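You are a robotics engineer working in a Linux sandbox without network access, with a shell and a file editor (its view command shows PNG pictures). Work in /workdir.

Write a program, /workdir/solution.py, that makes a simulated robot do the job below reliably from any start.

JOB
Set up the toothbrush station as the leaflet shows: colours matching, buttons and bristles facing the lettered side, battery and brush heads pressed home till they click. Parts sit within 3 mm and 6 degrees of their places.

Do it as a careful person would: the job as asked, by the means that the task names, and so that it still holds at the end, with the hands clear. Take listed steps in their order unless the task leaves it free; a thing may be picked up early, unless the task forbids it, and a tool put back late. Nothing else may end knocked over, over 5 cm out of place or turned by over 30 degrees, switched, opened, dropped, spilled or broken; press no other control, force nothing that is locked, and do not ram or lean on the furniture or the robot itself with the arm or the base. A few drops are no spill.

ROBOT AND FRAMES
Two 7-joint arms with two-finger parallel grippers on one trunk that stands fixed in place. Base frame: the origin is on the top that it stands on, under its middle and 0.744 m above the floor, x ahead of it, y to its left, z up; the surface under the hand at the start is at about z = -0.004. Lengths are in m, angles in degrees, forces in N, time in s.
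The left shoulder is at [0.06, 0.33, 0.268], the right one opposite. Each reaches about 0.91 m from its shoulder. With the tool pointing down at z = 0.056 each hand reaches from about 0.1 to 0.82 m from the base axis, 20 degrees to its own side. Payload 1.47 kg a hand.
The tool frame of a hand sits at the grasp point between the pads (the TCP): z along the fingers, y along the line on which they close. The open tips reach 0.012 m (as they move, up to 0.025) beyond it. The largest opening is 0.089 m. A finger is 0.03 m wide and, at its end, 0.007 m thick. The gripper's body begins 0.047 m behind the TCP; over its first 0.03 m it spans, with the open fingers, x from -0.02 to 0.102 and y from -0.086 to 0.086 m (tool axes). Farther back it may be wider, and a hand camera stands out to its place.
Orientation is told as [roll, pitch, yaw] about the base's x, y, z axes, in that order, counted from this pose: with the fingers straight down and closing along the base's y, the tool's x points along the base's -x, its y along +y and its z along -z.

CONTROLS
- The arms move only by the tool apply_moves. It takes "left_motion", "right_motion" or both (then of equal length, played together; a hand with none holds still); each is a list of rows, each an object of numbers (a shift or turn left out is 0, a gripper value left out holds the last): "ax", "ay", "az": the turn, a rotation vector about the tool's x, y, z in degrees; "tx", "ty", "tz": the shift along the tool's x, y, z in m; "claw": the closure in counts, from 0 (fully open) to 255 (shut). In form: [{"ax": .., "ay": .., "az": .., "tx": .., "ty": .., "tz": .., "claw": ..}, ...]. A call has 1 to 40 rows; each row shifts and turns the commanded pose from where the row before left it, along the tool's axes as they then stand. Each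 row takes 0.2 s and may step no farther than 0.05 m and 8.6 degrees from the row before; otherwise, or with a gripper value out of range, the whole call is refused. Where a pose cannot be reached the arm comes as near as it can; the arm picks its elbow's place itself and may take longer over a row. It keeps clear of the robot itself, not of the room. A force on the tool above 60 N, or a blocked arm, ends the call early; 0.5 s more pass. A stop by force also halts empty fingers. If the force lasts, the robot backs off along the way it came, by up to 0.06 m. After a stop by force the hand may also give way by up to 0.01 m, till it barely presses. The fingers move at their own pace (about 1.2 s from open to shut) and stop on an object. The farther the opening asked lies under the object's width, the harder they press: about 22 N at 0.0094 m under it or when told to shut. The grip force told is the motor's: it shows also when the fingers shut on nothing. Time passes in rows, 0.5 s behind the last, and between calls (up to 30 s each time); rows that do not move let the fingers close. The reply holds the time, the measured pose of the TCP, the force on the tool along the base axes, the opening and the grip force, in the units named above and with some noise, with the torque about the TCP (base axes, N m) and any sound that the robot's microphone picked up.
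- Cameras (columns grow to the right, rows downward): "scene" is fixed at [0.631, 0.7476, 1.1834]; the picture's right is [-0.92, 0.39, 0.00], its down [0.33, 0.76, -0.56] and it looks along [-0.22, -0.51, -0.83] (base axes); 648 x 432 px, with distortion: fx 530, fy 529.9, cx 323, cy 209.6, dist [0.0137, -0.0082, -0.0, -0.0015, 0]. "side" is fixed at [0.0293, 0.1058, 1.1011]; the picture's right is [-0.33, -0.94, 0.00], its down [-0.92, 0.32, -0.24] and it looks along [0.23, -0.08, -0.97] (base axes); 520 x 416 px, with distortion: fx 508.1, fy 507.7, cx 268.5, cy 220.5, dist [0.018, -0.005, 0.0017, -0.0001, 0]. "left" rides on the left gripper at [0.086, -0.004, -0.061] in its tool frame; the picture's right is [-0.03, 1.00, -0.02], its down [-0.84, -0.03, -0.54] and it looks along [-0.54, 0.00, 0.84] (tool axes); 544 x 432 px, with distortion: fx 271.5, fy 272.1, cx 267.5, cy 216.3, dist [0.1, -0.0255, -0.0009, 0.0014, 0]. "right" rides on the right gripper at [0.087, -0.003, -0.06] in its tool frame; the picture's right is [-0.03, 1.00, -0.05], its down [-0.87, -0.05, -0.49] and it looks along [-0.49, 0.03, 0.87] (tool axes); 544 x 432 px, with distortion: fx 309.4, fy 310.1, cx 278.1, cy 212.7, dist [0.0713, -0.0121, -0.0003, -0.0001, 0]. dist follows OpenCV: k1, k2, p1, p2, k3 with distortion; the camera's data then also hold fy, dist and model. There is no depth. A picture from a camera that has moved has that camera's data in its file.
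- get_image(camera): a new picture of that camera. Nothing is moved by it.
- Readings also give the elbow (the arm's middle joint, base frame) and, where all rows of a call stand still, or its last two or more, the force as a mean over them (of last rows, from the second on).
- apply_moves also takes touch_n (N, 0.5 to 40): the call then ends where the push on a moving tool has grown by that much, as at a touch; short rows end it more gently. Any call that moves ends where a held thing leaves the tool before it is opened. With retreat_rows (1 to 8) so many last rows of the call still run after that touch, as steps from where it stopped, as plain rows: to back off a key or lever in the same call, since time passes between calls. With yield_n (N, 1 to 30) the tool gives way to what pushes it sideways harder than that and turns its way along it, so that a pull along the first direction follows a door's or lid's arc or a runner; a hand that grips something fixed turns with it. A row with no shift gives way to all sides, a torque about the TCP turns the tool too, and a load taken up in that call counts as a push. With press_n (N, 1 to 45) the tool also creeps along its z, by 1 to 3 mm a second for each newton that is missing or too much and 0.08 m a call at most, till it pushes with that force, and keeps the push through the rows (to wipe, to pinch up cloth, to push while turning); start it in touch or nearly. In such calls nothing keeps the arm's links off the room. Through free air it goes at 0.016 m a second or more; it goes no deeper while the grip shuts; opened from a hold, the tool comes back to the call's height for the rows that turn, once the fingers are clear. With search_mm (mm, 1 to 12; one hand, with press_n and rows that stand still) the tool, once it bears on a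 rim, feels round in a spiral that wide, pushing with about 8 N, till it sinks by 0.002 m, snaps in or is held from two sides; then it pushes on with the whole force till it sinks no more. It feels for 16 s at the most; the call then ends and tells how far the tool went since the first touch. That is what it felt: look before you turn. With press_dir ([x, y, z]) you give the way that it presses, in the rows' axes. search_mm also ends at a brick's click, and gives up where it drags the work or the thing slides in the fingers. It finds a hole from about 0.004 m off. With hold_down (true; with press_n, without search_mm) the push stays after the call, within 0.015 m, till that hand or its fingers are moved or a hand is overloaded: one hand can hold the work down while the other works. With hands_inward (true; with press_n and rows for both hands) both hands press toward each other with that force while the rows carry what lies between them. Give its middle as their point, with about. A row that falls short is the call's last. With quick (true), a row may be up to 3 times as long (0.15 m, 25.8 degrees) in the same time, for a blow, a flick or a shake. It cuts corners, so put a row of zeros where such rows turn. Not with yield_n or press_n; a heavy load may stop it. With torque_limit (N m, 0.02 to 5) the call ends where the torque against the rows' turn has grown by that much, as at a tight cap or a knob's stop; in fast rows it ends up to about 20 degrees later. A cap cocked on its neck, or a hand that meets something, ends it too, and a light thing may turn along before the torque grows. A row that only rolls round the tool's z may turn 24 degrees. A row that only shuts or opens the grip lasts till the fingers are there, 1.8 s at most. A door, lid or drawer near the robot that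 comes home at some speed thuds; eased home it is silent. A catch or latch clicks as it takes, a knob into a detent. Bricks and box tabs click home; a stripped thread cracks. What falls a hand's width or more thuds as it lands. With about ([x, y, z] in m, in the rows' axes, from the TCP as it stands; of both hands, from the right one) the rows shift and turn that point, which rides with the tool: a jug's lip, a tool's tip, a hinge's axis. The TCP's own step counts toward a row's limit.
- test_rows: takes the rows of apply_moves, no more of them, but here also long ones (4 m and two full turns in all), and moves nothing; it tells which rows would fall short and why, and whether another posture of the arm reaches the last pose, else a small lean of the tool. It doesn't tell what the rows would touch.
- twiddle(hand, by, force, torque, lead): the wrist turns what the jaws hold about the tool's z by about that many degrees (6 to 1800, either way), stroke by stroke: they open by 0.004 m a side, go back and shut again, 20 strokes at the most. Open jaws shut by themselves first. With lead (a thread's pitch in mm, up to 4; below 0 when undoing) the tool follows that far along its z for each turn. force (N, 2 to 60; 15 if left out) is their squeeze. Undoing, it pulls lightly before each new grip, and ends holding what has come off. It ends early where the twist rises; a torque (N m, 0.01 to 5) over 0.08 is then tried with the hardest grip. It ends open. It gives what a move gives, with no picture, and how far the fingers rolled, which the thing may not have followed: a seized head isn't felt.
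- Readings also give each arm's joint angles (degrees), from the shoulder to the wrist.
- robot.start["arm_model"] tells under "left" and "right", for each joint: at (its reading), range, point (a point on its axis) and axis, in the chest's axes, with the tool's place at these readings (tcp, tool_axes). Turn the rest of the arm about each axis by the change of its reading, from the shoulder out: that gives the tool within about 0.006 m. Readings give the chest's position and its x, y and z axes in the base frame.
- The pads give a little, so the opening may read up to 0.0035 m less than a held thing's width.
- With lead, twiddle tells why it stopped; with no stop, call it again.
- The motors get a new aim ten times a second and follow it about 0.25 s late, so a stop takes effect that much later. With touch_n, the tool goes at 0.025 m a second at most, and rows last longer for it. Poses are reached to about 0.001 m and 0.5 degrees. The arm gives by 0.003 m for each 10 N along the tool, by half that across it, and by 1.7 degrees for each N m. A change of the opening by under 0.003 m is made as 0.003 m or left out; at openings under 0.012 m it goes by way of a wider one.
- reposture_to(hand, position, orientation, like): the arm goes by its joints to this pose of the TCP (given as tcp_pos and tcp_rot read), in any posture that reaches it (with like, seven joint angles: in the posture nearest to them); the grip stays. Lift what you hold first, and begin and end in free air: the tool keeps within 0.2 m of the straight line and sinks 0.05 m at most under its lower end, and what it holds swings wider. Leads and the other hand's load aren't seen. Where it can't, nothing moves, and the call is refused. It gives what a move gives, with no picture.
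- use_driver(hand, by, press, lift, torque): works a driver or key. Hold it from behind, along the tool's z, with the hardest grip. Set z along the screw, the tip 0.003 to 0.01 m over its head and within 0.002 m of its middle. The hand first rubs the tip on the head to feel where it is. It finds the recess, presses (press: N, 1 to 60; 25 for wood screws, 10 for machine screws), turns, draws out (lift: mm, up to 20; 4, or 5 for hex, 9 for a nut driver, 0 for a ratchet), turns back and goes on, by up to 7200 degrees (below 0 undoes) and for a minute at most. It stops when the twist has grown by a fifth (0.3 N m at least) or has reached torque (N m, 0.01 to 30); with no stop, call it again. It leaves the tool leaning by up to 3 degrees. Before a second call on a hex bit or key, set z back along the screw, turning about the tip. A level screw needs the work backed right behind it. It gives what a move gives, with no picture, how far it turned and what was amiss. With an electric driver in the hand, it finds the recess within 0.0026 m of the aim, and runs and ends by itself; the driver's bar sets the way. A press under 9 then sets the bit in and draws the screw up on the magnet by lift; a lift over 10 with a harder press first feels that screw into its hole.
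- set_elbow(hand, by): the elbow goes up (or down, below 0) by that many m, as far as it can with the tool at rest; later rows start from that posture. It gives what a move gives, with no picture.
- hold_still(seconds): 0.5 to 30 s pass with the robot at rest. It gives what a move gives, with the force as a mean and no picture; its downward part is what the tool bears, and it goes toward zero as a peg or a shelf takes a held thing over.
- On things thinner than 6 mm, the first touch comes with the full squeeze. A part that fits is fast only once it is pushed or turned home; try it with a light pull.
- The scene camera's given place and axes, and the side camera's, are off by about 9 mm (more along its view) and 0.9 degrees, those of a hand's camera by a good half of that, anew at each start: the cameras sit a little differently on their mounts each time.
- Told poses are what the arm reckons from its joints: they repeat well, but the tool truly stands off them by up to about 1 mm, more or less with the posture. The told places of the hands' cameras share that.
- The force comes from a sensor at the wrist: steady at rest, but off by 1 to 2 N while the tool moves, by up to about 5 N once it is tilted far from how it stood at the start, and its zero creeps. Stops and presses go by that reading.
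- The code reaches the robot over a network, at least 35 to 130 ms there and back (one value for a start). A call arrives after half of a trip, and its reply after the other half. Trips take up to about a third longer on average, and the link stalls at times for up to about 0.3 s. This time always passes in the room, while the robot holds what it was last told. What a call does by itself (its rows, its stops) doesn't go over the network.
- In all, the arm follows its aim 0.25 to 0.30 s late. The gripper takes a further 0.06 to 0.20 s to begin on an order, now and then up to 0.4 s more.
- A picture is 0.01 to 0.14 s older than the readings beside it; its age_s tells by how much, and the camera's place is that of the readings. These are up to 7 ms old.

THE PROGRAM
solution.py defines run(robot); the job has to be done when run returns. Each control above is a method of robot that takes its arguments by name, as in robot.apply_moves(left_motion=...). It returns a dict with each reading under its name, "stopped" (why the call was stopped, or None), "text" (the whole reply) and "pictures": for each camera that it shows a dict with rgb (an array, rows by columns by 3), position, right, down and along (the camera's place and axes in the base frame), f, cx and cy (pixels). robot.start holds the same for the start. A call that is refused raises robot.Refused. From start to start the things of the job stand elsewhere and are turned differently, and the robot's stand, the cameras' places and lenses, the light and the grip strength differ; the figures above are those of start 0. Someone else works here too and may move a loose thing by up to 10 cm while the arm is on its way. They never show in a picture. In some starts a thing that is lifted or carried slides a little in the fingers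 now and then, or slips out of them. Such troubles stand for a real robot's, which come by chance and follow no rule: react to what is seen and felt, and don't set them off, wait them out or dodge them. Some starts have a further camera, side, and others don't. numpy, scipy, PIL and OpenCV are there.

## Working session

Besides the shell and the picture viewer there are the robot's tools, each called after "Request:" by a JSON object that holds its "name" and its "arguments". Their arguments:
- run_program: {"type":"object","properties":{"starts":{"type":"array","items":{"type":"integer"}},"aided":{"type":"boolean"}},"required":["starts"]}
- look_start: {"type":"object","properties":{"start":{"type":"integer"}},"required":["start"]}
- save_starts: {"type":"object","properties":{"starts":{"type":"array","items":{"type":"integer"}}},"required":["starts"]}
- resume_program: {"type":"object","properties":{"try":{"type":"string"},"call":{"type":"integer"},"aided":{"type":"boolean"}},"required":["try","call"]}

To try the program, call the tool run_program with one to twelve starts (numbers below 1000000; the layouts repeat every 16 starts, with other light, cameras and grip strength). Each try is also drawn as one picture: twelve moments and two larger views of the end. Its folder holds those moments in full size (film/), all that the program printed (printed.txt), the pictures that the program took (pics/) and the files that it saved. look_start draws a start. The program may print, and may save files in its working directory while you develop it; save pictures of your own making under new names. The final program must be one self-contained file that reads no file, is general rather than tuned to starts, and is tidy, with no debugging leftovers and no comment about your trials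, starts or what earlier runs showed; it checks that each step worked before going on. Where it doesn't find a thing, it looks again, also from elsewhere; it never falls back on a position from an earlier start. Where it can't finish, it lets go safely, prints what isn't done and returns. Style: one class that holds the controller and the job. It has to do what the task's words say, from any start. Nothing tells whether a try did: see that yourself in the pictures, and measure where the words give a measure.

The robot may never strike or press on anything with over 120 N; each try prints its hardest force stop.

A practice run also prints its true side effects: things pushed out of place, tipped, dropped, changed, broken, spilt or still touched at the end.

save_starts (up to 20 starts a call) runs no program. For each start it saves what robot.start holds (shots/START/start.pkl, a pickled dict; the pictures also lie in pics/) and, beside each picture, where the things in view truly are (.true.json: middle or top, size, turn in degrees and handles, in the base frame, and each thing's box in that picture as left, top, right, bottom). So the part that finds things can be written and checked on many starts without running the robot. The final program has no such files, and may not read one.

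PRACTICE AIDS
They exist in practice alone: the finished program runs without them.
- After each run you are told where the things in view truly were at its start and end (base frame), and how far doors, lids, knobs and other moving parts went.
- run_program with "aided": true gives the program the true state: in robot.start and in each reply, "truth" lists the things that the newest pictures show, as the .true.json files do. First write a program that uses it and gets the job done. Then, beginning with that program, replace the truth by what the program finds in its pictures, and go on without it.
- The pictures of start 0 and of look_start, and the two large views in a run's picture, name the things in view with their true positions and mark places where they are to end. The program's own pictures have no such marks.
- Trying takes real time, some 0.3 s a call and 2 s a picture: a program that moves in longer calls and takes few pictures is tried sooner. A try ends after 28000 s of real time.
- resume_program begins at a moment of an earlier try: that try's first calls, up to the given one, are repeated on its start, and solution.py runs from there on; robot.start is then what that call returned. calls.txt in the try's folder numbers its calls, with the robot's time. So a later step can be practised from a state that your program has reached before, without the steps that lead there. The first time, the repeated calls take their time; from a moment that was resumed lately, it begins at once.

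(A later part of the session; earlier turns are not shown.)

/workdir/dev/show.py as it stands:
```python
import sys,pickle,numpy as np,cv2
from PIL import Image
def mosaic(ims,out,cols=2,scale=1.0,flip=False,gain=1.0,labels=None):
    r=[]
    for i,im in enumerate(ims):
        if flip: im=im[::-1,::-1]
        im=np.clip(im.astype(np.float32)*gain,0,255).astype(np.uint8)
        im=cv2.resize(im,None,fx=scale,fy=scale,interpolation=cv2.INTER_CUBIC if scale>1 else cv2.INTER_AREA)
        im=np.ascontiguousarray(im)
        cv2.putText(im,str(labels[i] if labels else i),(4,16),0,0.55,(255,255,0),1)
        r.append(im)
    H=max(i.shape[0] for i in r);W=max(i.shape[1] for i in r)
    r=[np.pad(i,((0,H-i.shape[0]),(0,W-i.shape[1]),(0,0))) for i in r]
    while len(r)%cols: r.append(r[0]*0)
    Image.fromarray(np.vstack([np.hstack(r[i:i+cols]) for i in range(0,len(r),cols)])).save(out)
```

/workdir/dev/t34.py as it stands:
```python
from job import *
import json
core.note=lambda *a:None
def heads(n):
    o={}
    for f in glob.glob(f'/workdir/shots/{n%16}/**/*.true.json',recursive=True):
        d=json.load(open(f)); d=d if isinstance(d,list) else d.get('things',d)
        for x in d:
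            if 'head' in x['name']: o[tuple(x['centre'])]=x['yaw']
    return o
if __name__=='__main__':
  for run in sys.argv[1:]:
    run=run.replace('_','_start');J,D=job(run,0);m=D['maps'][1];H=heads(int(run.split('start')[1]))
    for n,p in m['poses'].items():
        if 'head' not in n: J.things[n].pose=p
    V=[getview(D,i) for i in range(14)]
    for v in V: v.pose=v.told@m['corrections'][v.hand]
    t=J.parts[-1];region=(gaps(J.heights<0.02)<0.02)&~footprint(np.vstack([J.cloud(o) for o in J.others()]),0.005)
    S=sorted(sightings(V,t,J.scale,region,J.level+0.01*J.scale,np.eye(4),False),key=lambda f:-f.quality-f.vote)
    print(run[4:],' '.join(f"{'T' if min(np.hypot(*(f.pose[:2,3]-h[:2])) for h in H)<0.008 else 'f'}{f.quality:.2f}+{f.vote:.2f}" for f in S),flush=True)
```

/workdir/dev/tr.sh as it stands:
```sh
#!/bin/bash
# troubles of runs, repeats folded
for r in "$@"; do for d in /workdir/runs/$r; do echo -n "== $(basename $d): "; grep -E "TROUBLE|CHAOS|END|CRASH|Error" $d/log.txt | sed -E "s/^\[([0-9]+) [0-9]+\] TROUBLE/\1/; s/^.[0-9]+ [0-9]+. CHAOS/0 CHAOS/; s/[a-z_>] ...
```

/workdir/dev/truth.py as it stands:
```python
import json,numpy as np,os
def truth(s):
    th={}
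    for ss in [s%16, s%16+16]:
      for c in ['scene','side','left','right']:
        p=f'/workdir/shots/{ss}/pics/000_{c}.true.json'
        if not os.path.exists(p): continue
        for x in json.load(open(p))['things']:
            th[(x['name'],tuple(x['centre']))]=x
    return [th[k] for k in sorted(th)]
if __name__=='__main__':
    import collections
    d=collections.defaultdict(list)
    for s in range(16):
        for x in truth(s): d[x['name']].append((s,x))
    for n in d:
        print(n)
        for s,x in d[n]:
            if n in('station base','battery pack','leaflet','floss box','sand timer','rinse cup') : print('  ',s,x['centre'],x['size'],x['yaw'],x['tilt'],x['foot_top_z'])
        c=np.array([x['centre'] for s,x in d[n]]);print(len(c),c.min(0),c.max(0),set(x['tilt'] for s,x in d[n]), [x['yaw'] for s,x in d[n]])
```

```bash
cd /workdir && cat src/c_vision.py src/d_search.py; cat dev/build.py; ls src dev
```

```text
# ---------------------------------------------------------------- pictures

def camera_pose(picture):
    pose = shift(*picture["position"])
    axes = np.array([picture["right"], picture["down"], picture["along"]], float).T
    pose[:3, :3] = Rotation.from_matrix(axes).as_matrix()
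    return pose


def make_view(picture, hand):
    """A picture freed of lens distortion and colour cast, with its camera."""
    rgb = np.asarray(picture["rgb"], np.float32)
    lens = np.array([[picture["f"], 0, picture["cx"]],
                     [0, picture.get("fy", picture["f"]), picture["cy"]], [0, 0, 1]], float)
    maps = cv2.initUndistortRectifyMap(lens, np.array(picture.get("dist", np.zeros(5)), float),
                                       None, lens, rgb.shape[1::-1], cv2.CV_32FC1)
    image = cv2.GaussianBlur(cv2.remap(rgb, *maps, cv2.INTER_CUBIC), (0, 0), 0.6).clip(0, 255)
    frame = cv2.remap(np.ones(rgb.shape[:2], np.uint8), *maps, cv2.INTER_NEAREST)
    frame = cv2.erode(frame, np.ones((7, 7), np.uint8), borderValue=0)
    pixels = cv2.blur(rgb, (5, 5))[::5, ::5].reshape(-1, 3) + 1
    greys = pixels[(pixels.min(1) > 0.6 * pixels.max(1)) & (pixels.max(1) > 40)]
    if len(greys) > 100:
        image /= np.median(greys / greys.mean(1, keepdims=True), axis=0)
    told = camera_pose(picture)
    return Record(hand=hand, image=image, lens=lens, told=told, pose=told, frame=frame,
                  clear=frame, maps={})


def project(view, points):
    """Pixels and depths of points of the base frame."""
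    q = (points - view.pose[:3, 3]) @ view.pose[:3, :3] @ view.lens.T
    return q[..., :2] / np.maximum(q[..., 2:], 1e-3), q[..., 2]


def sample(image, pixels):
    pixels = np.atleast_3d(pixels.T).T.astype(np.float32)
    return cv2.remap(image, pixels[..., 0], pixels[..., 1], cv2.INTER_LINEAR)


def blank(view, mask, points, margin):
    """Clears in a mask what the hull of some points covers."""
    pixels, depths = project(view, points)
    pixels = pixels[depths > 0.01]
    if len(pixels) > 2:
        hull = cv2.convexHull(np.round(pixels).astype(np.int32))
        cv2.fillConvexPoly(mask, hull, 0)
        cv2.polylines(mask, [hull], True, 0, 2 * margin + 1)


def ramp(values, low, high):
    return np.clip((values - low) / (high - low), 0, 1)


def colour_map(view, colour):
    """How much each pixel is of a colour; for "light" and "dark" only differences count."""
    if colour not in view.maps:
        view.maps[colour] = colour_amounts(view, colour).astype(np.float32)
    return view.maps[colour]


def colour_amounts(view, colour):
    if colour in TINTS:
        tint = view.image @ np.float32(TINTS[colour])
        return ramp(tint - cv2.GaussianBlur(tint, (0, 0), 6).clip(0), 0.25, 1)
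    hue, saturation, value = cv2.split(cv2.cvtColor(view.image, cv2.COLOR_RGB2HSV))
    saturation *= value / (value + 8)
    if colour in HUES:
        middle, width, vivid = HUES[colour]
        return ramp(np.abs(wrap(hue - middle)), width + 8, width) * ramp(saturation, vivid / 2, vivid)
    if colour == "white":
        return ramp(saturation, 0.34, 0.2)
    if colour == "black":
        darker = cv2.morphologyEx(colour_map(view, "dark"), cv2.MORPH_TOPHAT, np.ones((75, 75)))
        return (ramp(darker, 0.3, 1.3) * colour_map(view, "white") + colour_map(view, "dim")) / 2
    if colour == "pale":
        lighter = cv2.morphologyEx(colour_map(view, "light"), cv2.MORPH_TOPHAT, np.ones((31, 31)))
        return ramp(lighter, 0.7, 4) * colour_map(view, "white")
    if colour == "bristles":
        beside = cv2.dilate(colour_map(view, "pale"), np.ones((11, 11)))
        return colour_map(view, "stripe") * (0.3 + 0.7 * beside) * ramp(np.abs(hue - 160), 70, 45)
    if colour in ("table", "dim"):
        return plain_grey(view)[colour == "dim"]
    if colour == "light":
        return 4 * np.log(view.image[..., 1:].mean(2) + 10)
    return -4 * np.log(value + 10)


def plain_grey(view):
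    """The table, which is large, smooth and colourless, and the other greys that are no lighter."""
    shade = cv2.GaussianBlur(colour_map(view, "dark"), (0, 0), 0.9)
    edges = cv2.morphologyEx(shade, cv2.MORPH_GRADIENT, np.ones((3, 3)))
    grey = (colour_map(view, "white") > 0.5) & (view.clear > 0)
    smooth = ndimage.binary_erosion(grey & (edges < max(0.25, 3 * np.median(edges))), iterations=2)
    labels, _ = ndimage.label(smooth)
    sizes = np.bincount(labels.ravel(), smooth.ravel())
    shades = np.bincount(labels.ravel(), (shade * smooth).ravel()) / np.maximum(sizes, 1)
    usual = shades[sizes.argmax()]
    table = ((sizes > 0.04 * smooth.size) & (shades > usual - 1.2))[labels]
    table = ndimage.binary_dilation(table, iterations=4)
    return table, ndimage.binary_opening(grey & ~table & (shade > usual - 0.3), iterations=3)


# ---------------------------------------------------------------- fitting outlines

def border_profiles(view, solids, pose, scale, reach):
    """Looks for colour borders across a thing's expected outline, up to reach (m) to each side."""
    eye = apply(inverse(pose), view.pose[:3, 3]) / scale
    pixel = np.linalg.norm(eye) / view.lens[0, 0]
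    points, normals, colours = outline(solids, eye, max(1.2 * MM, 2.5 * pixel))
    points, normals = apply(pose, points * scale), normals @ pose[:3, :3].T
    pixels, depths = project(view, points)
    seen = (depths > 0.02) & (sample(view.clear, pixels)[0] > 0) if len(points) else depths > 0
    if seen.sum() < 6:
        return None
    share = seen.mean()
    points, normals, colours, pixels, depths = (
        a[seen] for a in (points, normals, colours, pixels, depths))
    across = normals @ view.pose[:3, :2]
    gain = view.lens[0, 0] / depths / np.linalg.norm(across, axis=1)
    half = int(np.clip(2 * reach * np.median(gain), 6, 60)) + 4
    lines = pixels[:, None] + unit(across)[:, None] * (np.arange(-half, half + 1) / 2)[:, None]
    rgb = sample(view.image, lines)
    step = np.linalg.norm(rgb[:, :-6] - rgb[:, 6:], axis=2)
    contrast = step / (0.3 * (rgb[:, 3:-3].mean(2) + 10))
    for colour in set(colours) - {"any"}:
        amount = sample(colour_map(view, colour), lines[colours == colour])
        fall = 1.3 * (amount[:, :-6] - amount[:, 6:])
        contrast[colours == colour] = np.abs(fall) if colour == "dark" else fall
    contrast = (contrast.clip(0, 1) * sample(view.clear, lines)[:, 3:-3])[:, 1:-1]
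    slope = np.linalg.norm(rgb[:, 4:-2] - rgb[:, 2:-4], axis=2) + 1e-6
    before, here, after = slope[:, :-2], slope[:, 1:-1], slope[:, 2:]
    peak = (here >= before) & (here > after)
    strength = peak * contrast * (here / ndimage.maximum_filter1d(here, 7, axis=1)) ** 2
    fine = peak * (before - after) / np.minimum(before - 2 * here + after, -1e-6) / 2
    offsets = (np.arange(4 - half, half - 3) + fine) / 2
    return Record(view=view, points=points, pull=normals * gain[:, None], contrast=contrast,
                  strength=strength, offsets=offsets, share=share)


def motion_rows(profile, pivot):
    """How each outline point moves across its border (pixels) with a shift and a turn."""
    return np.hstack([profile.pull, np.cross(profile.points - pivot, profile.pull)])


def nearest_borders(profile, expected, window):
    weights = profile.strength * np.exp(-0.5 * ((profile.offsets - expected[:, None]) / window) ** 2)
    best = np.arange(len(weights)), weights.argmax(1)
    return profile.offsets[best], weights[best]


def best_guess(profiles, rows, spread):
    """The best of many trial steps, judged by the contrast along the outline."""
    random = np.random.default_rng(0)
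    best = np.zeros(len(spread))
    for width in (1.0, 0.3):
        trials = best + width * spread * random.normal(size=(400, len(spread)))
        trials[0] = best
        score = 0.0
        for profile, row in zip(profiles, rows):
            table = np.pad(profile.contrast, ((0, 0), (1, 1)))
            index = np.rint(2 * row @ trials.T).astype(int) + table.shape[1] // 2
            score = score + np.take_along_axis(table, index.clip(0, table.shape[1] - 1), 1).sum(0)
        doubt = np.sum((trials / np.maximum(spread, 1e-9)) ** 2, 1)
        best = trials[np.argmax(score * (1 - 0.004 * doubt))]
    return best


def settle(profiles, rows, spread, step, drift, windows):
    """Least squares onto the nearest borders; drift is how far the fit has left its prior."""
    stiffness = 3.0 / np.maximum(spread, 1e-9) ** 2
    matrix = np.vstack(rows)
    for window in windows:
        found = [nearest_borders(p, row @ step, window) for p, row in zip(profiles, rows)]
        offsets, weights = (np.concatenate(column) for column in zip(*found))
        weighted = matrix.T * weights / window ** 2
        step = np.linalg.solve(weighted @ matrix + np.diag(stiffness),
                               weighted @ offsets - stiffness * drift)
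    return step


def fit_pose(views, solids, pose, scale, spread, pivot=(0, 0, 0), rounds=3):
    """Fits a thing's pose to views. Spread is the doubt along and about the base axes, in mm and
    degrees. The result's quality is the part of the outline that lies on a border."""
    spread = np.r_[np.array(spread[:3]) * MM, np.radians(spread[3:])]
    drift = np.zeros(6)
    for index in range(rounds):
        reach = 2.5 * (spread[:3].max() + 0.02 * spread[3:].max()) if index == 0 else 2 * MM
        profiles = [p for p in (border_profiles(v, solids, pose, scale, reach) for v in views) if p]
        if not profiles:
            return Record(pose=pose, quality=0.0, share=0.0)
        centre = apply(pose, pivot)
        rows = [motion_rows(p, centre) for p in profiles]
        step = best_guess(profiles, rows, spread) if index == 0 else np.zeros(6)
        step = settle(profiles, rows, spread, step, drift, (2.0, 1.4, 1.0, 0.8, 0.8))
        drift += step
        pose = shift(*centre) @ twist(step) @ shift(*-centre) @ pose
    weights = np.concatenate([nearest_borders(p, r @ step, 1.0)[1] for p, r in zip(profiles, rows)])
    return Record(pose=pose, quality=weights.mean(), share=sum(p.share for p in profiles))


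def best_fit(fits):
    return max(fits, key=lambda fit: fit.quality)


def calibrate(views, pose, scale, corrections, reaches):
    """Fits the station base's pose and size together with the errors of both camera mounts."""
    mount = [5 * MM, 5 * MM, 12 * MM] + [np.radians(0.6)] * 3
    spread = np.array([0.01, 0.01, 0.01, 0, 0, 0.05, 0.04] + mount + mount)
    drift = np.zeros(len(spread))
    corrections = dict(corrections)
    for reach in reaches:
        windows = np.maximum(reach * np.array([0.55, 0.45, 0.35, 0.27]), 1.5)
        for view in views:
            view.pose = view.told @ corrections[view.hand]
        profiles = [p for p in (border_profiles(v, BASE, pose, scale, reach * MM) for v in views) if p]
        rows = []
        for profile in profiles:
            camera = profile.view.pose
            own = -motion_rows(profile, camera[:3, 3]) @ np.kron(np.eye(2), camera[:3, :3])
            growth = np.sum(profile.pull * (profile.points - pose[:3, 3]), 1, keepdims=True)
            rows.append(np.hstack([motion_rows(profile, pose[:3, 3]), growth]
                                  + [own * (profile.view.hand == hand) for hand in SIDES]))
        step = settle(profiles, rows, spread, np.zeros(len(spread)), drift, windows)
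        drift += step
        pose = placed(twist(step) @ pose, pose[:3, 3] + step[:3])
        scale *= 1 + step[6]
        for hand, own in zip(SIDES, (step[7:13], step[13:])):
            corrections[hand] = corrections[hand] @ twist(own)
    weights = np.concatenate([nearest_borders(p, r @ step, 1.5)[1] for p, r in zip(profiles, rows)])
    return Record(pose=pose, scale=scale, corrections=corrections, quality=weights.mean())


# ---------------------------------------------------------------- finding things

DOUBT = 0.3  # a sighting is sure when it scores so much more than it must
CELL = 0.0025
CORNER = np.array([0.0, -0.7])
GROUND = CORNER + CELL * np.stack(np.meshgrid(np.arange(340), np.arange(560)), -1)


def sweep(views, colour, z):
    """A colour's amount in each view over the ground grid on the level z, and where it is seen."""
    grid = np.array([[CELL, 0, CORNER[0]], [0, CELL, CORNER[1]], [0, 0, z], [0, 0, 1]])
    size, flags = GROUND.shape[1::-1], cv2.INTER_LINEAR | cv2.WARP_INVERSE_MAP
    for view in views:
        warp = view.lens @ inverse(view.pose)[:3] @ grid
        ahead = GROUND @ view.pose[:2, 2] + (z * UP - view.pose[:3, 3]) @ view.pose[:3, 2] > 0.03
        seen = (cv2.warpPerspective(view.clear, warp, size, flags=flags) * ahead).astype(np.float32)
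        yield cv2.warpPerspective(colour_map(view, colour), warp, size, flags=flags) * seen, seen


def footprint(points, margin):
    """The cells of the ground grid that lie within a margin of points."""
    cells = np.rint((points[:, :2] - CORNER) / CELL).astype(int)
    cells = cells[((cells >= 0) & (cells < GROUND.shape[1::-1])).all(1)]
    mask = np.zeros(GROUND.shape[:2], bool)
    mask[cells[:, 1], cells[:, 0]] = True
    return gaps(mask) <= margin


def gaps(mask):
    """For each cell of the ground grid, the distance to the nearest cell of a mask."""
    return cv2.distanceTransform((~mask).astype(np.uint8), cv2.DIST_L2, 5) * CELL


def spots(views, colour, size, region, z, count):
    """The places where the views agree best on a blob of this colour and size, with their votes."""
    total, weight = 0.0, 0.7
    for amount, seen in sweep(views, colour, z):
        inner, outer = (cv2.blur(amount, (width, width)) / (cv2.blur(seen, (width, width)) + 1e-3)
                        for width in (int(0.8 * size / CELL) | 1, int(3 * size / CELL) | 1))
        total, weight = total + np.sqrt(np.clip(inner - outer, 0, 1)) * seen, weight + seen
    votes = cv2.GaussianBlur(total / weight, (0, 0), 0.2 * size / CELL)
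    peaks = (votes == ndimage.maximum_filter(votes, 9)) & (votes > 0.12) & region
    return sorted(zip(GROUND[peaks], votes[peaks]), key=lambda spot: -spot[1])[:count]


def in_sight(view, points):
    pixels, depths = project(view, points)
    return (depths > 0.02) & (sample(view.clear, pixels)[0] > 0)


def best_views(views, point, count):
    """The nearest views that show a point."""
    showing = [view for view in views if in_sight(view, point[None])[0]]
    return sorted(showing, key=lambda view: np.linalg.norm(view.pose[:3, 3] - point))[:count]


def mark_evidence(views, thing, pose, scale):
    """Above zero where a thing's mark shows at this pose, below zero where it is missed."""
    if thing.mark is None:
        return 0.0
    colour, points, normal = thing.mark
    total = 0.0
    for view, spin in itertools.product(views, {0, 180} & set(thing.twins)):
        face = pose @ turn("z", spin)
        places = apply(face, points * scale)
        facing = unit(view.pose[:3, 3] - places[0]) @ face[:3, :3] @ normal
        if facing > 0.2 and in_sight(view, places).all():
            amounts = sample(colour_map(view, colour), project(view, places)[0])
            total += facing * (np.percentile(amounts, 92 if colour in TINTS else 40) - 0.25)
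    return total / max(len(views), 1)


def faced(views, thing, pose, scale):
    """A pose that is rolled so that the thing's panel, if it has one, lies where its colour is missing."""
    for solid in (solid for solid in thing.solids if solid.form == "panel"):
        angles, votes = np.radians(np.arange(-90, 270, 2)), 0.0
        rings = apply(pose, around(angles, solid.r - MM, solid.z[1] + MM * np.c_[[-20, -7, 6]]) * scale)
        for view in views:
            facing = np.cos(angles - np.radians(heading(apply(inverse(pose), view.pose[:3, 3]))))
            low, high, above = sample(colour_map(view, solid.colour), project(view, rings)[0])
            votes += ramp(facing, 0.2, 0.7) * in_sight(view, rings).all(0) * (above - 2 * np.maximum(low, high))
        scores = (ndimage.uniform_filter1d(votes, int(np.degrees(solid.angle)) | 1, mode="wrap")
                  + 0.1 * ndimage.gaussian_filter1d(votes, 25, mode="wrap"))
        pose = pose @ turn("z", 2 * scores.argmax())
    return pose


def right_way_up(views, thing, fit, scale):
    """Of a fit and its upside-down twin, the one that the outline and the thing's mark speak for."""
    if lean(fit.pose) < 45 and not (thing.mark and thing.mark[2][2]):
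        return fit
    twin = fit.pose @ shift(z=thing.length * scale) @ turn("y", 180)
    twin = fit_pose(views, thing.solids, faced(views, thing, twin, scale), scale, (1.5, 1.5, 0, 0, 0, 1))
    return max(fit, twin, key=lambda fit: fit.quality + 4 * mark_evidence(views, thing, fit.pose, scale))


def standing_out(views, thing, pose, scale):
    """From 0 to 1: how clearly a slim thing that lies at this pose is lighter than all round it."""
    axis = apply(pose, np.outer(np.linspace(-0.12, 1.12, 21), UP) * thing.length * scale)
    side, amounts = 0.012 * unit(np.cross(pose[:3, 2], UP)), []
    for view in (view for view in views if in_sight(view, axis[2:-2]).all()):
        middle, *beside = sample(colour_map(view, "light"), project(view, axis + np.array([[0 * side], [side], [-side]]))[0])
        outside = sorted([middle[0], middle[-1], *np.median(beside, axis=1)])
        amounts.append(ramp(np.percentile(middle[3:-3], 25) - np.mean(outside[2:]), 0, 1.5))
    return sum(amounts) / (len(amounts) + 0.3)


def sightings(views, thing, scale, region, level, rotation, uneven):
    """Fits of a thing that rests, tipped so and turned any way, on a level within a region.

    Where the thing or the ground is uneven, it may lie aslant.
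    """
    rest, lying = resting(thing, rotation, scale, (0, 0, level)), lean(rotation) > 45
    yaws = range(0, 360, 30)
    if abs(rotation[2, 2]) > 0.5:
        yaws = yaws[:1] if thing.spins == ALL_ROUND else yaws[:12 // len(thing.twins)]
    variants = [np.eye(4), *(thing.variants if lying or thing.spins == SQUARE else ())]
    colour, point = thing.beacons[-1 if lying else 0]
    pivot = point * scale
    beacon = apply(rest, pivot)
    size = 7 * MM if colour == "bristles" else np.ptp(thing.skin[:, :2], axis=0).mean() * scale
    spread = np.array([2 + 100 * size, 2 + 100 * size, 0, 0, 0, 12 * (len(yaws) > 1 or len(thing.twins) == 1)])
    for spot, vote in spots(views, colour, size, region, beacon[2], 4 if colour in HUES else 8):
        near = best_views(views, np.r_[spot, beacon[2]], 5)
        best = best_fit(fit_pose(near[:3], thing.solids, shift(*spot) @ turn("z", yaw) @ shift(*-beacon[:2]) @ rest,
                                 scale, spread, pivot, rounds=1) for yaw in yaws)
        start = faced(near, thing, best.pose, scale)
        fit = best_fit(fit_pose(near, thing.solids, start @ variant, scale, spread / 2, pivot)
                       for variant in (variants if best.quality > 0.25 else variants[:1]))
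        if uneven and fit.quality > 0.25:
            aslant = best_fit(fit_pose(near, thing.solids, start, scale, (2, 2, 4, 7, 7, 3), pivot)
                              for start in (fit.pose, raised(fit.pose, 0.006)))
            fit = aslant if aslant.quality > fit.quality + 0.12 else fit
        fit = right_way_up(near, thing, fit, scale)
        yield altered(fit, vote=0.6 * standing_out(near, thing, fit.pose, scale) if colour == "pale" else vote)


def find_base(views, level):
    """A rough pose of the station base, from its row of coloured sockets."""
    best, least = None, 0.03
    for (first, _), (middle, _), (last, _) in itertools.product(
            *(spots(views, colour, 0.04, True, level + 0.035, 8) for colour in SOCKETS)):
        error = (np.linalg.norm(middle - (first + last) / 2)
                 + abs(np.linalg.norm(last - first) - 0.115))
        if error < least:
            least = error
            best = (shift(*(first + middle + last) / 3, level) @ turn("z", heading(last - first))
                    @ shift(*-np.array(SOCKETS["pink"]) * MM))
    return best


def clutter(views, level, known):
    """Heights that are enough for all else on the table, outside the known cells.

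    What is narrow is taken to be flat, what is bulky to be tall, and paper to lean back.
    """
    table, dim, white = (amount / (seen + 0.3) for amount, seen in (
        np.sum(list(sweep(views, colour, level)), axis=0) for colour in ("table", "dim", "white")))
    labels, _ = ndimage.label((table + 0.45 * dim > 0.22) | known)
    covered = labels != np.bincount(labels[labels > 0]).argmax()
    covered &= ~known
    bulky = covered & (gaps(gaps(~covered) > 0.04) < 0.058)
    paper = cv2.blur(white * bulky, (15, 15)) > 0.6 * cv2.blur(bulky * 1.0, (15, 15))
    tall = np.where(paper, np.minimum(0.03 + 2.5 * gaps(~bulky), 0.29), 0.29)
    return np.where(bulky, tall, 0.012 * covered)


import glob,sys,re
s=''.join(open(f).read() for f in sorted(glob.glob('/workdir/src/[a-y]_*.py')))
if len(sys.argv)>1 and sys.argv[1]=='final':
    s=''.join(l for l in s.splitlines(True) if not re.match(r'\s*(note|keep_\w+)\(',l))
else: s+=open('/workdir/dev/hooks.py').read()
if len(sys.argv)>2: s=s.replace('_CHAOS = {}','_CHAOS = dict('+sys.argv[2]+')')
compile(s,'solution.py','exec');open('/workdir/solution.py','w').write(s);print(s.count('\n'),'lines')
dev:
build.py
cal.pkl
cor0.pkl
core.py
ed.py
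hooks.py
job.py
l.sh
leaf.py
lib0.py
mosaic.py
resume.py
s.sh
show.py
t1.py
t10.py
t11.py
t12.py
t13.py
t14.py
t15.py
t16.py
t17.py
t18.py
t19.py
t2.py
t20.py
t3.py
t30.py
t31.py
t32.py
t33.py
t34.py
t35.py
t36.py
t37.py
t38.py
t39.py
t4.py
t40.py
t41.py
t42.py
t43.py
t44.py
t45.py
t5.py
t6.py
t7.py
t8.py
t9.py
tr.sh
truth.py
v.py

src:
a_geometry.py
b_models.py
c_vision.py
d_search.py
e_arm.py
f_control.py
g_seeing.py
h_job.py
```

```bash
cd /workdir && cat dev/hooks.py | head -150; cat dev/job.py; cat dev/t33.py dev/t38.py; ls -d tries/* runs/* 2>/dev/null | tail -20; ls
```

```text
# ---- development hooks
import pickle as _pickle, time as _time, traceback as _tb
np.set_printoptions(precision=4, suppress=True, linewidth=220)
_LOG = open("log.txt", "w"); _D = dict(views=[], fits=[], maps=[]); _S = Record(t=0, n=0, truth={}, last=None, t0=_time.time())
def note(*a):
    print(f"[{_S.n} {_S.t:.0f}]", *a, file=_LOG, flush=True)
def where():
    import sys
    return ">".join(f.name for f in _tb.extract_tb(sys.exc_info()[2]))
def show(p):
    return None if p is None else f"{p[:3, 3].round(4)} yaw {heading(p[:3, 0]):.1f} lean {lean(p):.1f}"
def keep_view(job, view):
    view.index = len(_D["views"])
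    p = dict(_S.last["pictures"][view.hand]); p["rgb"] = cv2.imencode(".png", np.asarray(p["rgb"], np.uint8))[1]
    _D["views"].append(dict(picture=p, hand=view.hand, pose=view.pose, tool=view.tool, width=job.opening(), call=_S.n, truth=_S.last.get("truth"), clear=np.packbits(view.clear > 0)))
    for x in _S.last.get("truth") or []:
        old = _S.truth.setdefault(x["name"], [])
        if not any(np.abs(np.array(x["centre"]) - o["centre"]).max() < 0.0015 and abs(wrap(x["yaw"] - o["yaw"])) < 2 for o in old[-8 if "head" in x["name"] or "bin" in x["name"] else -1:]):
            old.append(x); note("   truth", x["name"], x["centre"], x["yaw"], x["tilt"])
def keep_fit(job, views, thing, solids, before, after, fit):
    _D["fits"].append(dict(views=[v.index for v in views], name=thing.name, solids=[vars(s) for s in solids], before=before, pose=after, quality=fit.quality, scale=job.scale))
    d = untwist(inverse(before) @ after)
    note("  fit", len(_D["fits"]) - 1, thing.name, [v.index for v in views], f"q {fit.quality:.2f} sh {fit.share:.2f}", "d", ((after - before)[:3, 3] * 1000).round(1), np.degrees(d[3:]).round(1), show(after))
def keep_map(job):
    _D["maps"].append(dict(heights=job.heights.astype(np.float16), level=job.level, scale=job.scale, call=_S.n, done=[k for k, t in job.things.items() if t.done], poses={k: t.pose for k, t in job.things.items()}, corrections={k: h.correction for k, h in job.hands.items()}))
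def keep_state(job):
    import zlib
    _D.setdefault("states", {})[_S.n] = zlib.compress(_pickle.dumps(dict(
        job={k: v for k, v in vars(job).items() if k in ("scale", "level", "trouble", "ready", "upset", "out_of_reach")}, heights=job.heights.astype(np.float16),
        hand=job.hand.name, dropped=job.dropped and job.dropped.name, load=job.load and dict(vars(job.load), thing=job.load.thing.name), hands=job.hands,
        things={k: {a: getattr(t, a) for a in ("pose", "done", "clicked", "missed") if hasattr(t, a)} for k, t in job.things.items()},
        reading={k: v for k, v in job.reading.items() if k not in ("pictures", "truth")})))
    note("STATE")
def load_state(job, blob):
    import zlib
    s = _pickle.loads(zlib.decompress(blob)); vars(job).update(s["job"]); job.heights = s["heights"].astype(float); job.hands = s["hands"]; job.hand = job.hands[s["hand"]]
    job.dropped = s["dropped"] and job.things[s["dropped"]]; job.load = s["load"] and Record(**dict(s["load"], thing=job.things[s["load"]["thing"]])); job.reading = s["reading"]
    for k, t in s["things"].items(): vars(job.things[k]).update(t)
_RESUME = None
_CHAOS = {}
class _Spy:
    def __init__(s, r): s.r = r; s.start = r.start; s.Refused = r.Refused
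    def __getattr__(s, name):
        def call(**k):
            _S.n += 1
            key = next((a for a in k if a.endswith("_motion")), None); job = _S.job; chaos = False
            if _CHAOS and name == "apply_moves" and job.load and len(k[key]) > 4 and len(k) == 1 and job.load.thing.name not in _S.spared:
                _S.spared.add(job.load.thing.name)
                if _S.rng.random() < _CHAOS.get(job.load.thing.name.split()[-1], 0):
                    n = int(_S.rng.integers(0, len(k[key]))); rows = [dict(r) for r in k[key][:n + 3]]; chaos = True
                    rows[n]["claw"] = max(0, int(255 * (1 - (job.load.width + 0.005) / WIDEST)))
                    note("CHAOS", job.load.thing.name, n, len(k[key]))
                    k[key] = rows[:33] + [{"tx": 0.0}] * 5 + [{"claw": 255}]
            try: o = getattr(s.r, name)(**k)
            except s.r.Refused as e:
                note("REFUSED", name, e); raise
            if chaos: o["stopped"] = "chaos"
            _S.last = o; _S.t = o.get("time", _S.t)
            if name == "test_rows":
                if "short" in o["text"]: note("   test", o["text"][:200])
            elif name != "get_image":
                h = k.get("hand") or ("left" if "left_motion" in k else "right")
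                extra = {a: b for a, b in o.items() if not a.startswith(("left", "right", "chest", "stopped in")) and a not in ("text", "time", "truth", "pictures", "arm_model") and b}
                note("    .", name[:5], h[0], len(k.get(h + "_motion", [])), {a: b for a, b in k.items() if a in ("touch_n", "press_n", "search_mm", "yield_n")} or "", o[h + "_tcp_pos"], o[h + "_tcp_rot"], "F", o[h + "_wrist_force"], "w", o[h + "_gripper_width"], "q", np.round(o[h + "_joint angles"]).astype(int), str(extra).replace("the force on the tool changed by as much as was asked; the commanded pose now lies on the row's line, as far along as the tool got", "TOUCH").replace("; the commanded pose is now the measured one", ";=")[:400] if extra else "")
            return o
        return call
def run(robot):
    spy = _Spy(robot)
    if _RESUME:
        spy.start, blob, _S.n = _pickle.loads(_RESUME)
    job = _S.job = StationSetup(spy); _S.spared = set(); _S.rng = np.random.default_rng(int(np.sum(robot.start["pictures"]["left"]["rgb"])))
    if _RESUME: load_state(job, blob)
    try: job.run()
    except Exception:
        note("CRASH", _tb.format_exc()); raise
    finally:
        note("END real", round(_time.time() - _S.t0), "cpu", round(_time.process_time()), "undone", [t.name for t in job.parts if not t.done])
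        _pickle.dump(_D, open("data.pkl", "wb"))
from t17 import *
import core
core.note=lambda *a:print(*a);core.show=lambda p:None if p is None else f"{p[:3, 3].round(4)} yaw {heading(p[:3, 0]):.1f} lean {lean(p):.1f}"
core.keep_fit=core.keep_map=core.keep_view=lambda *a:None
class Fake:
    Refused=KeyError
    def __init__(s,n): s.start=pickle.load(open(f'/workdir/shots/{n%16}/start.pkl','rb'))
    def test_rows(s,**k): return dict(text='ok')
def job(run,k=0):
    D=data(run);m=D['maps'][k];J=StationSetup(Fake(int(run.split('start')[1])))
    J.heights=m['heights'].astype(float);J.level=m['level'];J.scale=m['scale']
    for n,p in m['poses'].items(): J.things[n].pose=p
    for n,c in m['corrections'].items(): J.hands[n].correction=c
    for n in m.get('done',[]): J.things[n].done=True
    return J,D
import zlib
def state(run,call):
    D=data(run);J=StationSetup(Fake(int(run.split('start')[1])))
    s=pickle.loads(zlib.decompress(D['states'][call]));vars(J).update(s['job']);J.heights=s['heights'].astype(float);J.hands=s['hands'];J.hand=J.hands[s['hand']]
    J.dropped=s['dropped'] and J.things[s['dropped']];J.load=s['load'] and Record(**dict(s['load'],thing=J.things[s['load']['thing']]));J.reading=s['reading']
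    for k,t in s['things'].items(): vars(J.things[k]).update(t)
    return J,D
from job import *
def why(J,t,n=6):
    room=J.room(t);rows=[]
    holds=t.holds if lean(t.pose)<45 else [t.skin[:,2].max()*.5]
    for g in grasps(t,J.scale,holds[0],0.008):
        p=g.tool[None];a=raised(p,.04);w=gate(a[0],a[0][2,3]+.08)[None];o=g.width+.009
        m,r,f=hand_balls(o);pts=apply(g.tool,m);fr=room_left(room,pts,r)
        rows.append((float(work_cost(room,J.hand.arm,p,o)[0][0]),g.pitch,round(heading(-g.tool[:3,0])),round(g.width,3),[round(float(hand_cost(room,x,o)[0])) for x in (p,a,w)],[round(float(arm_cost(room,J.hand.arm,x)[0][0])) for x in (p,w)],round(fr[f].min()*1e3),round(fr[~f].min()*1e3)))
    for r in sorted(rows)[:n]: print('  ',J.hand.name,round(r[0],1),*r[1:])
if __name__=='__main__':
  for run,call,name in (('013_start2',100,'battery'),('013_start7',680,"green handle's head"),('013_start11',260,'timer'),('013_start9',538,'green collar')):
    D=data(run);J,D=state(run,min(c for c in D['states'] if c>=call));t=J.things[name];print(run,name,core.show(t.pose),J.hand.name)
    for J.hand in J.hands.values(): why(J,t,3)
# offline plan of the whole job from a run's map
from t34 import *
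import time
for run in sys.argv[1:]:
    run=run.replace('_','_start');J,D=job(run,1);H=heads(int(run.split('start')[1]))
    for t,(c,yaw) in zip(J.parts[-3:],H.items()): t.pose=shift(c[0],c[1],J.level+.01*J.scale)@turn('z',yaw)
    J.use=lambda name,J=J:setattr(J,'hand',J.hands[name]);J.locate=lambda *a:None;out=[];t0=time.time()
    def take(m): out.append(f"{m.thing.name.split()[-1][:3]} {J.hand.name[0]}{m.cost:.0f}"+(f"/{m.pitch}" if m.pitch else ''));m.thing.pose=m.goal;m.thing.done=False
    J.take=take;J.set_down=lambda g:out.append('A' if lean(g)<45 else 'F');J.insert=lambda t,g:out.append('|');J.check=lambda t:setattr(t,'done',True)
    for k in range(24):
        if not J.undone(): break
        t=J.undone()[0]
        if abs(t.pose[1,3])>0.1: J.use('left' if t.pose[1,3]>0 else 'right')
        try: J.move_on(t,0)
        except RuntimeError as e: out.append(str(e));break
    print(run[4:],round(time.time()-t0),' '.join(out).replace(' | ','|'),flush=True)
runs/013_start6
runs/013_start7
runs/013_start9
runs/014_start14
runs/015_start10
runs/015_start11
runs/015_start13
runs/015_start14
runs/015_start15
runs/015_start2
runs/015_start3
runs/015_start6
runs/016_start16
runs/016_start17
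runs/016_start20
runs/016_start21
runs/016_start23
runs/016_start24
runs/016_start25
runs/016_start28
dev
pics
runs
shots
solution.py
src
start0
viz
```

```bash
cd /workdir/dev && cat core.py t41.py; cp -r ../src /tmp/src_0105a; (timeout 560 python t41.py '015*' 'battery|floss|timer|cup' > /tmp/t41a.txt 2>&1 &) ; timeout 560 python t41.py '015*' '\w+ handle' > /tmp/t41b.txt 2>&1; sleep 5; cat /tmp/t41a.txt /tmp/t41b.txt | cut -c1-400
```

```text
import sys,glob,pickle,time
sys.path.insert(0,'/workdir/dev')
open('/tmp/allsrc.py','w').write(''.join(open(_f).read() for _f in sorted(glob.glob('/workdir/src/[a-y]_*.py'))));exec(compile(open('/tmp/allsrc.py').read(),'/tmp/allsrc.py','exec'))
from show import mosaic
from truth import truth
np.set_printoptions(precision=4,suppress=True,linewidth=200)
def load(run):
    vs=[]
    for p in pickle.load(open(f'/workdir/runs/{run}/shots.pkl','rb')):
        v=make_view(p,p['cam']);v.tag=p['tag'];v.o=o=p['o'];h=v.hand;v.truth=p['truth']
        v.tools={}
        for k in SIDES:
            T=shift(*o[k+'_tcp_pos']);T[:3,:3]=Rotation.from_euler('xyz',o[k+'_tcp_rot'],degrees=True).as_matrix()@np.diag([-1,1,-1]);v.tools[k]=T
        v.tool=v.tools[h];v.width=o[h+'_gripper_width'];vs.append(v)
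    return vs
def overlay(v,items,zoom=3,box=None,gain=1.4,pad=12):
    allp=[]
    for solids,pose,scale in items:
        eye=apply(inverse(pose),v.pose[:3,3])/scale
        p=outline(solids,eye,max(0.8*MM,np.linalg.norm(eye)/v.lens[0,0]*2.0))[0]
        px,d=project(v,apply(pose,p*scale));allp.append(px[d>0.01])
    px=np.vstack(allp);H,W=v.image.shape[:2]
    if box is None: box=[int(np.clip(px[:,0].min()-pad,0,W-20)),int(np.clip(px[:,1].min()-pad,0,H-20)),int(np.clip(px[:,0].max()+pad,20,W)),int(np.clip(px[:,1].max()+pad,20,H))]
    if box=='full': box=[0,0,W,H]
    im=v.image[box[1]:box[3],box[0]:box[2]]
    if zoom<0: zoom=-zoom/max(im.shape[:2])
    im=cv2.resize(np.clip(im*gain,0,255).astype(np.uint8),None,fx=zoom,fy=zoom,interpolation=cv2.INTER_CUBIC)
    for x,y in np.clip((px-box[:2]+0.5)*zoom-0.5,-1e4,1e4): cv2.circle(im,(int(round(x)),int(round(y))),1 if zoom>2 else 0,(0,255,255),-1)
    return im
from scipy.spatial import cKDTree
def shape_rows(prof,make,par,pose,scale,keys):
    v=prof.view;eye=apply(inverse(pose),v.pose[:3,3])/scale;sp=max(1.2*MM,2.5*np.linalg.norm(eye)/v.lens[0,0])
    cols=[]
    for k in keys:
        q=dict(par);q[k]+=1e-3
        P=np.concatenate([p+s.at for s in make(Record(**q)) for p,n in CONTOURS[s.form](s,eye-s.at,sp)])
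        P=apply(pose,P*scale);d,i=cKDTree(P).query(prof.points)
        cols.append(np.where(d<1e-5,np.sum((P[i]-prof.points)*prof.pull,1)/1e-3,0))
    return np.array(cols).T
def fit_shape(groups,make,par,fixed=(),free=(2,2,0,0,0,3),its=5):
    """groups: list of [views,pose,scale]"""
    keys=[k for k in par if k not in fixed];par=dict(par)
    for it in range(its):
        profs=[];rows=[]
        for gi,(views,pose,scale) in enumerate(groups):
            for v in views:
                p=border_profiles(v,make(Record(**par)),pose,scale,3*MM)
                if p is None: continue
                profs.append(p);rows.append(np.hstack([shape_rows(p,make,par,pose,scale,keys)]+[motion_rows(p,pose[:3,3])*(g==gi) for g in range(len(groups))]))
        sp=np.r_[[1.0]*len(keys),np.tile(np.r_[np.array(free[:3])*MM,np.radians(free[3:])],len(groups))]
        st=settle(profs,rows,sp,sp*0,sp*0,(3,2,1.5) if it<2 else (1.5,1,1))
        for k,d in zip(keys,st): par[k]+=d
        for gi,g in enumerate(groups):
            s=st[len(keys)+6*gi:][:6];g[1]=placed(twist(s)@g[1],g[1][:3,3]+s[:3])
    w=np.concatenate([nearest_borders(p,r@st,1.0)[1] for p,r in zip(profs,rows)])
    print({k:round(float(x),2) for k,x in par.items()},'q',round(w.mean(),3))
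    return par
def darkmask(v): v.clear=v.frame*(1-cv2.dilate(cv2.morphologyEx((v.image.max(2)<45).astype(np.uint8),cv2.MORPH_OPEN,np.ones((25,25))),np.ones((11,11))))
RUNS=['005_start0','005_start3','005_start6','005_start8','005_start12','005_start13']
def survey(run):
    c=Record(**pickle.load(open('/workdir/dev/cal.pkl','rb'))[run]);bs=load(run);T={}
    for v in bs:
        v.pose=v.told@c.corrections[v.hand]
        for x in v.truth: T[(x['name'],tuple(x['centre']))]=x
    return c,bs,list(T.values())
def crop(v,p,r=40,zoom=3,gain=1.4):
    px,d=project(v,np.array([p]));x,y=px[0]
    if d[0]<0 or not sample(v.frame,px)[0,0]: return None
    return cv2.resize(np.clip(cv2.getRectSubPix(v.image,(2*r,2*r),(float(x),float(y)))*gain,0,255).astype(np.uint8),None,fx=zoom,fy=zoom,interpolation=cv2.INTER_CUBIC)
# redo logged close searches of parts and compare with the truth
from job import *
import os,re
core.note=lambda *a:None
n=0;t0=time.time()
for d in sorted(glob.glob('/workdir/runs/'+sys.argv[1])):
    if not os.path.exists(d+'/data.pkl'): continue
    run=os.path.basename(d);J,D=job(run,-1);J.ready=True;out=[]
    for m in re.finditer(r'search ('+sys.argv[2]+r') \[(\d+), (\d+)\] ([\d.]+) (.*)',open(d+'/log.txt').read()):
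        t=J.things[m[1]];ids=[int(m[2]),int(m[3])];T=[x for i in ids for x in D['views'][i]['truth'] if model(x) is P[m[1]]]
        if not T: continue
        x=T[-1];c=np.array(x['centre']);p=J.search(t,[getview(D,i) for i in ids],footprint(c[None],0.17));n+=1
        dy=0 if p is None else wrap(len(t.twins)*(x['yaw']-heading(p[:3,0])))/len(t.twins)*(len(t.twins)<3)
        out.append(f"{ids[0]}:"+('None' if p is None else f"{np.linalg.norm(apply(p,UP*t.skin[:,2].max()/2*J.scale)-c)*1e3:.0f}mm{dy:+.0f}"+('L'*int(lean(p)>20))+'FLIP'*any((f['before'][:3,2]@p[:3,2])<0 for f in D['fits'] if f['name']==m[1] and f['views']==[ids[1]+1])))
    print(run,*out,flush=True)
print(n,time.time()-t0)
015_start10 30:1mm+1L 34:1mm+0L 38:1mm+1 41:1mm+0 43:1mm-0 47:1mm+0 53:0mm+0 59:1mm+0 65:1mm+0
015_start10 71:1mm+1 73:1mm+5 75:1mm+1 77:1mm+1 93:2mm+1 99:2mm+1
015_start11 77:1mm-1 83:2mm+0 89:2mm-1
015_start13 52:1mm+0 58:1mm+0 64:1mm+1
015_start14 58:2mm-1 69:2mm+0 81:1mm+0
015_start15 64:1mm-0 70:0mm+0 76:1mm+0 78:1mm+0
015_start2 63:1mm-0 69:1mm+1 75:1mm+1
015_start3 52:0mm-0 58:0mm+1 61:1mm-6L 63:1mm+0LFLIP 67:3mm+2L 69:1mm-0L 82:3mm+2L 86:1mm+7 88:1mm-1 90:1mm-0 96:1mm+0
015_start6 72:1mm-0 74:2mm-0 80:1mm-1 82:1mm-0 88:1mm-1
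38 30.449483394622803
```

```bash
cd /workdir && cat /tmp/t41a.txt | cut -c1-300; cat dev/ed.py; dev/tr.sh '016_start2[0148]' | cut -c1-200 | head -90
```

```text
015_start10 30:1mm+1L 34:1mm+0L 38:1mm+1 41:1mm+0 43:1mm-0 47:1mm+0 53:0mm+0 59:1mm+0 65:1mm+0
015_start11 28:1mm+0L 32:1mm-0L 36:2mm-0 57:1mm-0 59:1mm-0 65:1mm+1 71:1mm+0
015_start13 20:1mm+1L 24:1mm+0L 28:1mm+0 34:1mm+0 40:1mm-1 46:1mm-0
def sub(path,*pairs):
    p='/workdir/'+path;s=open(p).read()
    for a,b in zip(pairs[::2],pairs[1::2]):
        assert s.count(a)==1,(s.count(a),a)
        s=s.replace(a,b)
    open(p,'w').write(s)
def between(path,start,end,new):
    p='/workdir/'+path;s=open(p).read()
    a=s.index(start);b=s.index(end,a+1)
    open(p,'w').write(s[:a]+new+s[b:])
== 016_start20:  | 0 CHAOS floss 10 13 | 259 floss slipped  | 0 CHAOS green handle 2 16 | 489 green handle slipped  | 629 timer moved take>seize(x16) | [1000 1428] END real 2277 cpu 516 
== 016_start21:  | 120 battery moved set_aside>take>seize | 0 CHAOS timer 10 13 | 271 timer slipped  | 0 CHAOS cup 0 12 | 427 cup slipped  | 0 CHAOS green handle 3 13 | 631 green handle slipped  | 0 C
== 016_start24:  | 0 CHAOS cup 2 9 | 170 cup slipped  | 0 CHAOS timer 6 21 | 305 timer slipped  | 340 no room to take timer set_aside(x18) | [496 867] END real 1713 cpu 434 
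== 016_start28:  | 0 CHAOS battery 9 10 | 147 battery slipped (x2) | 0 CHAOS pink collar 9 14 | 601 pink collar slipped  | 620 no room to take pink collar recover>set_aside(x3) | 657 fingers did not c
```

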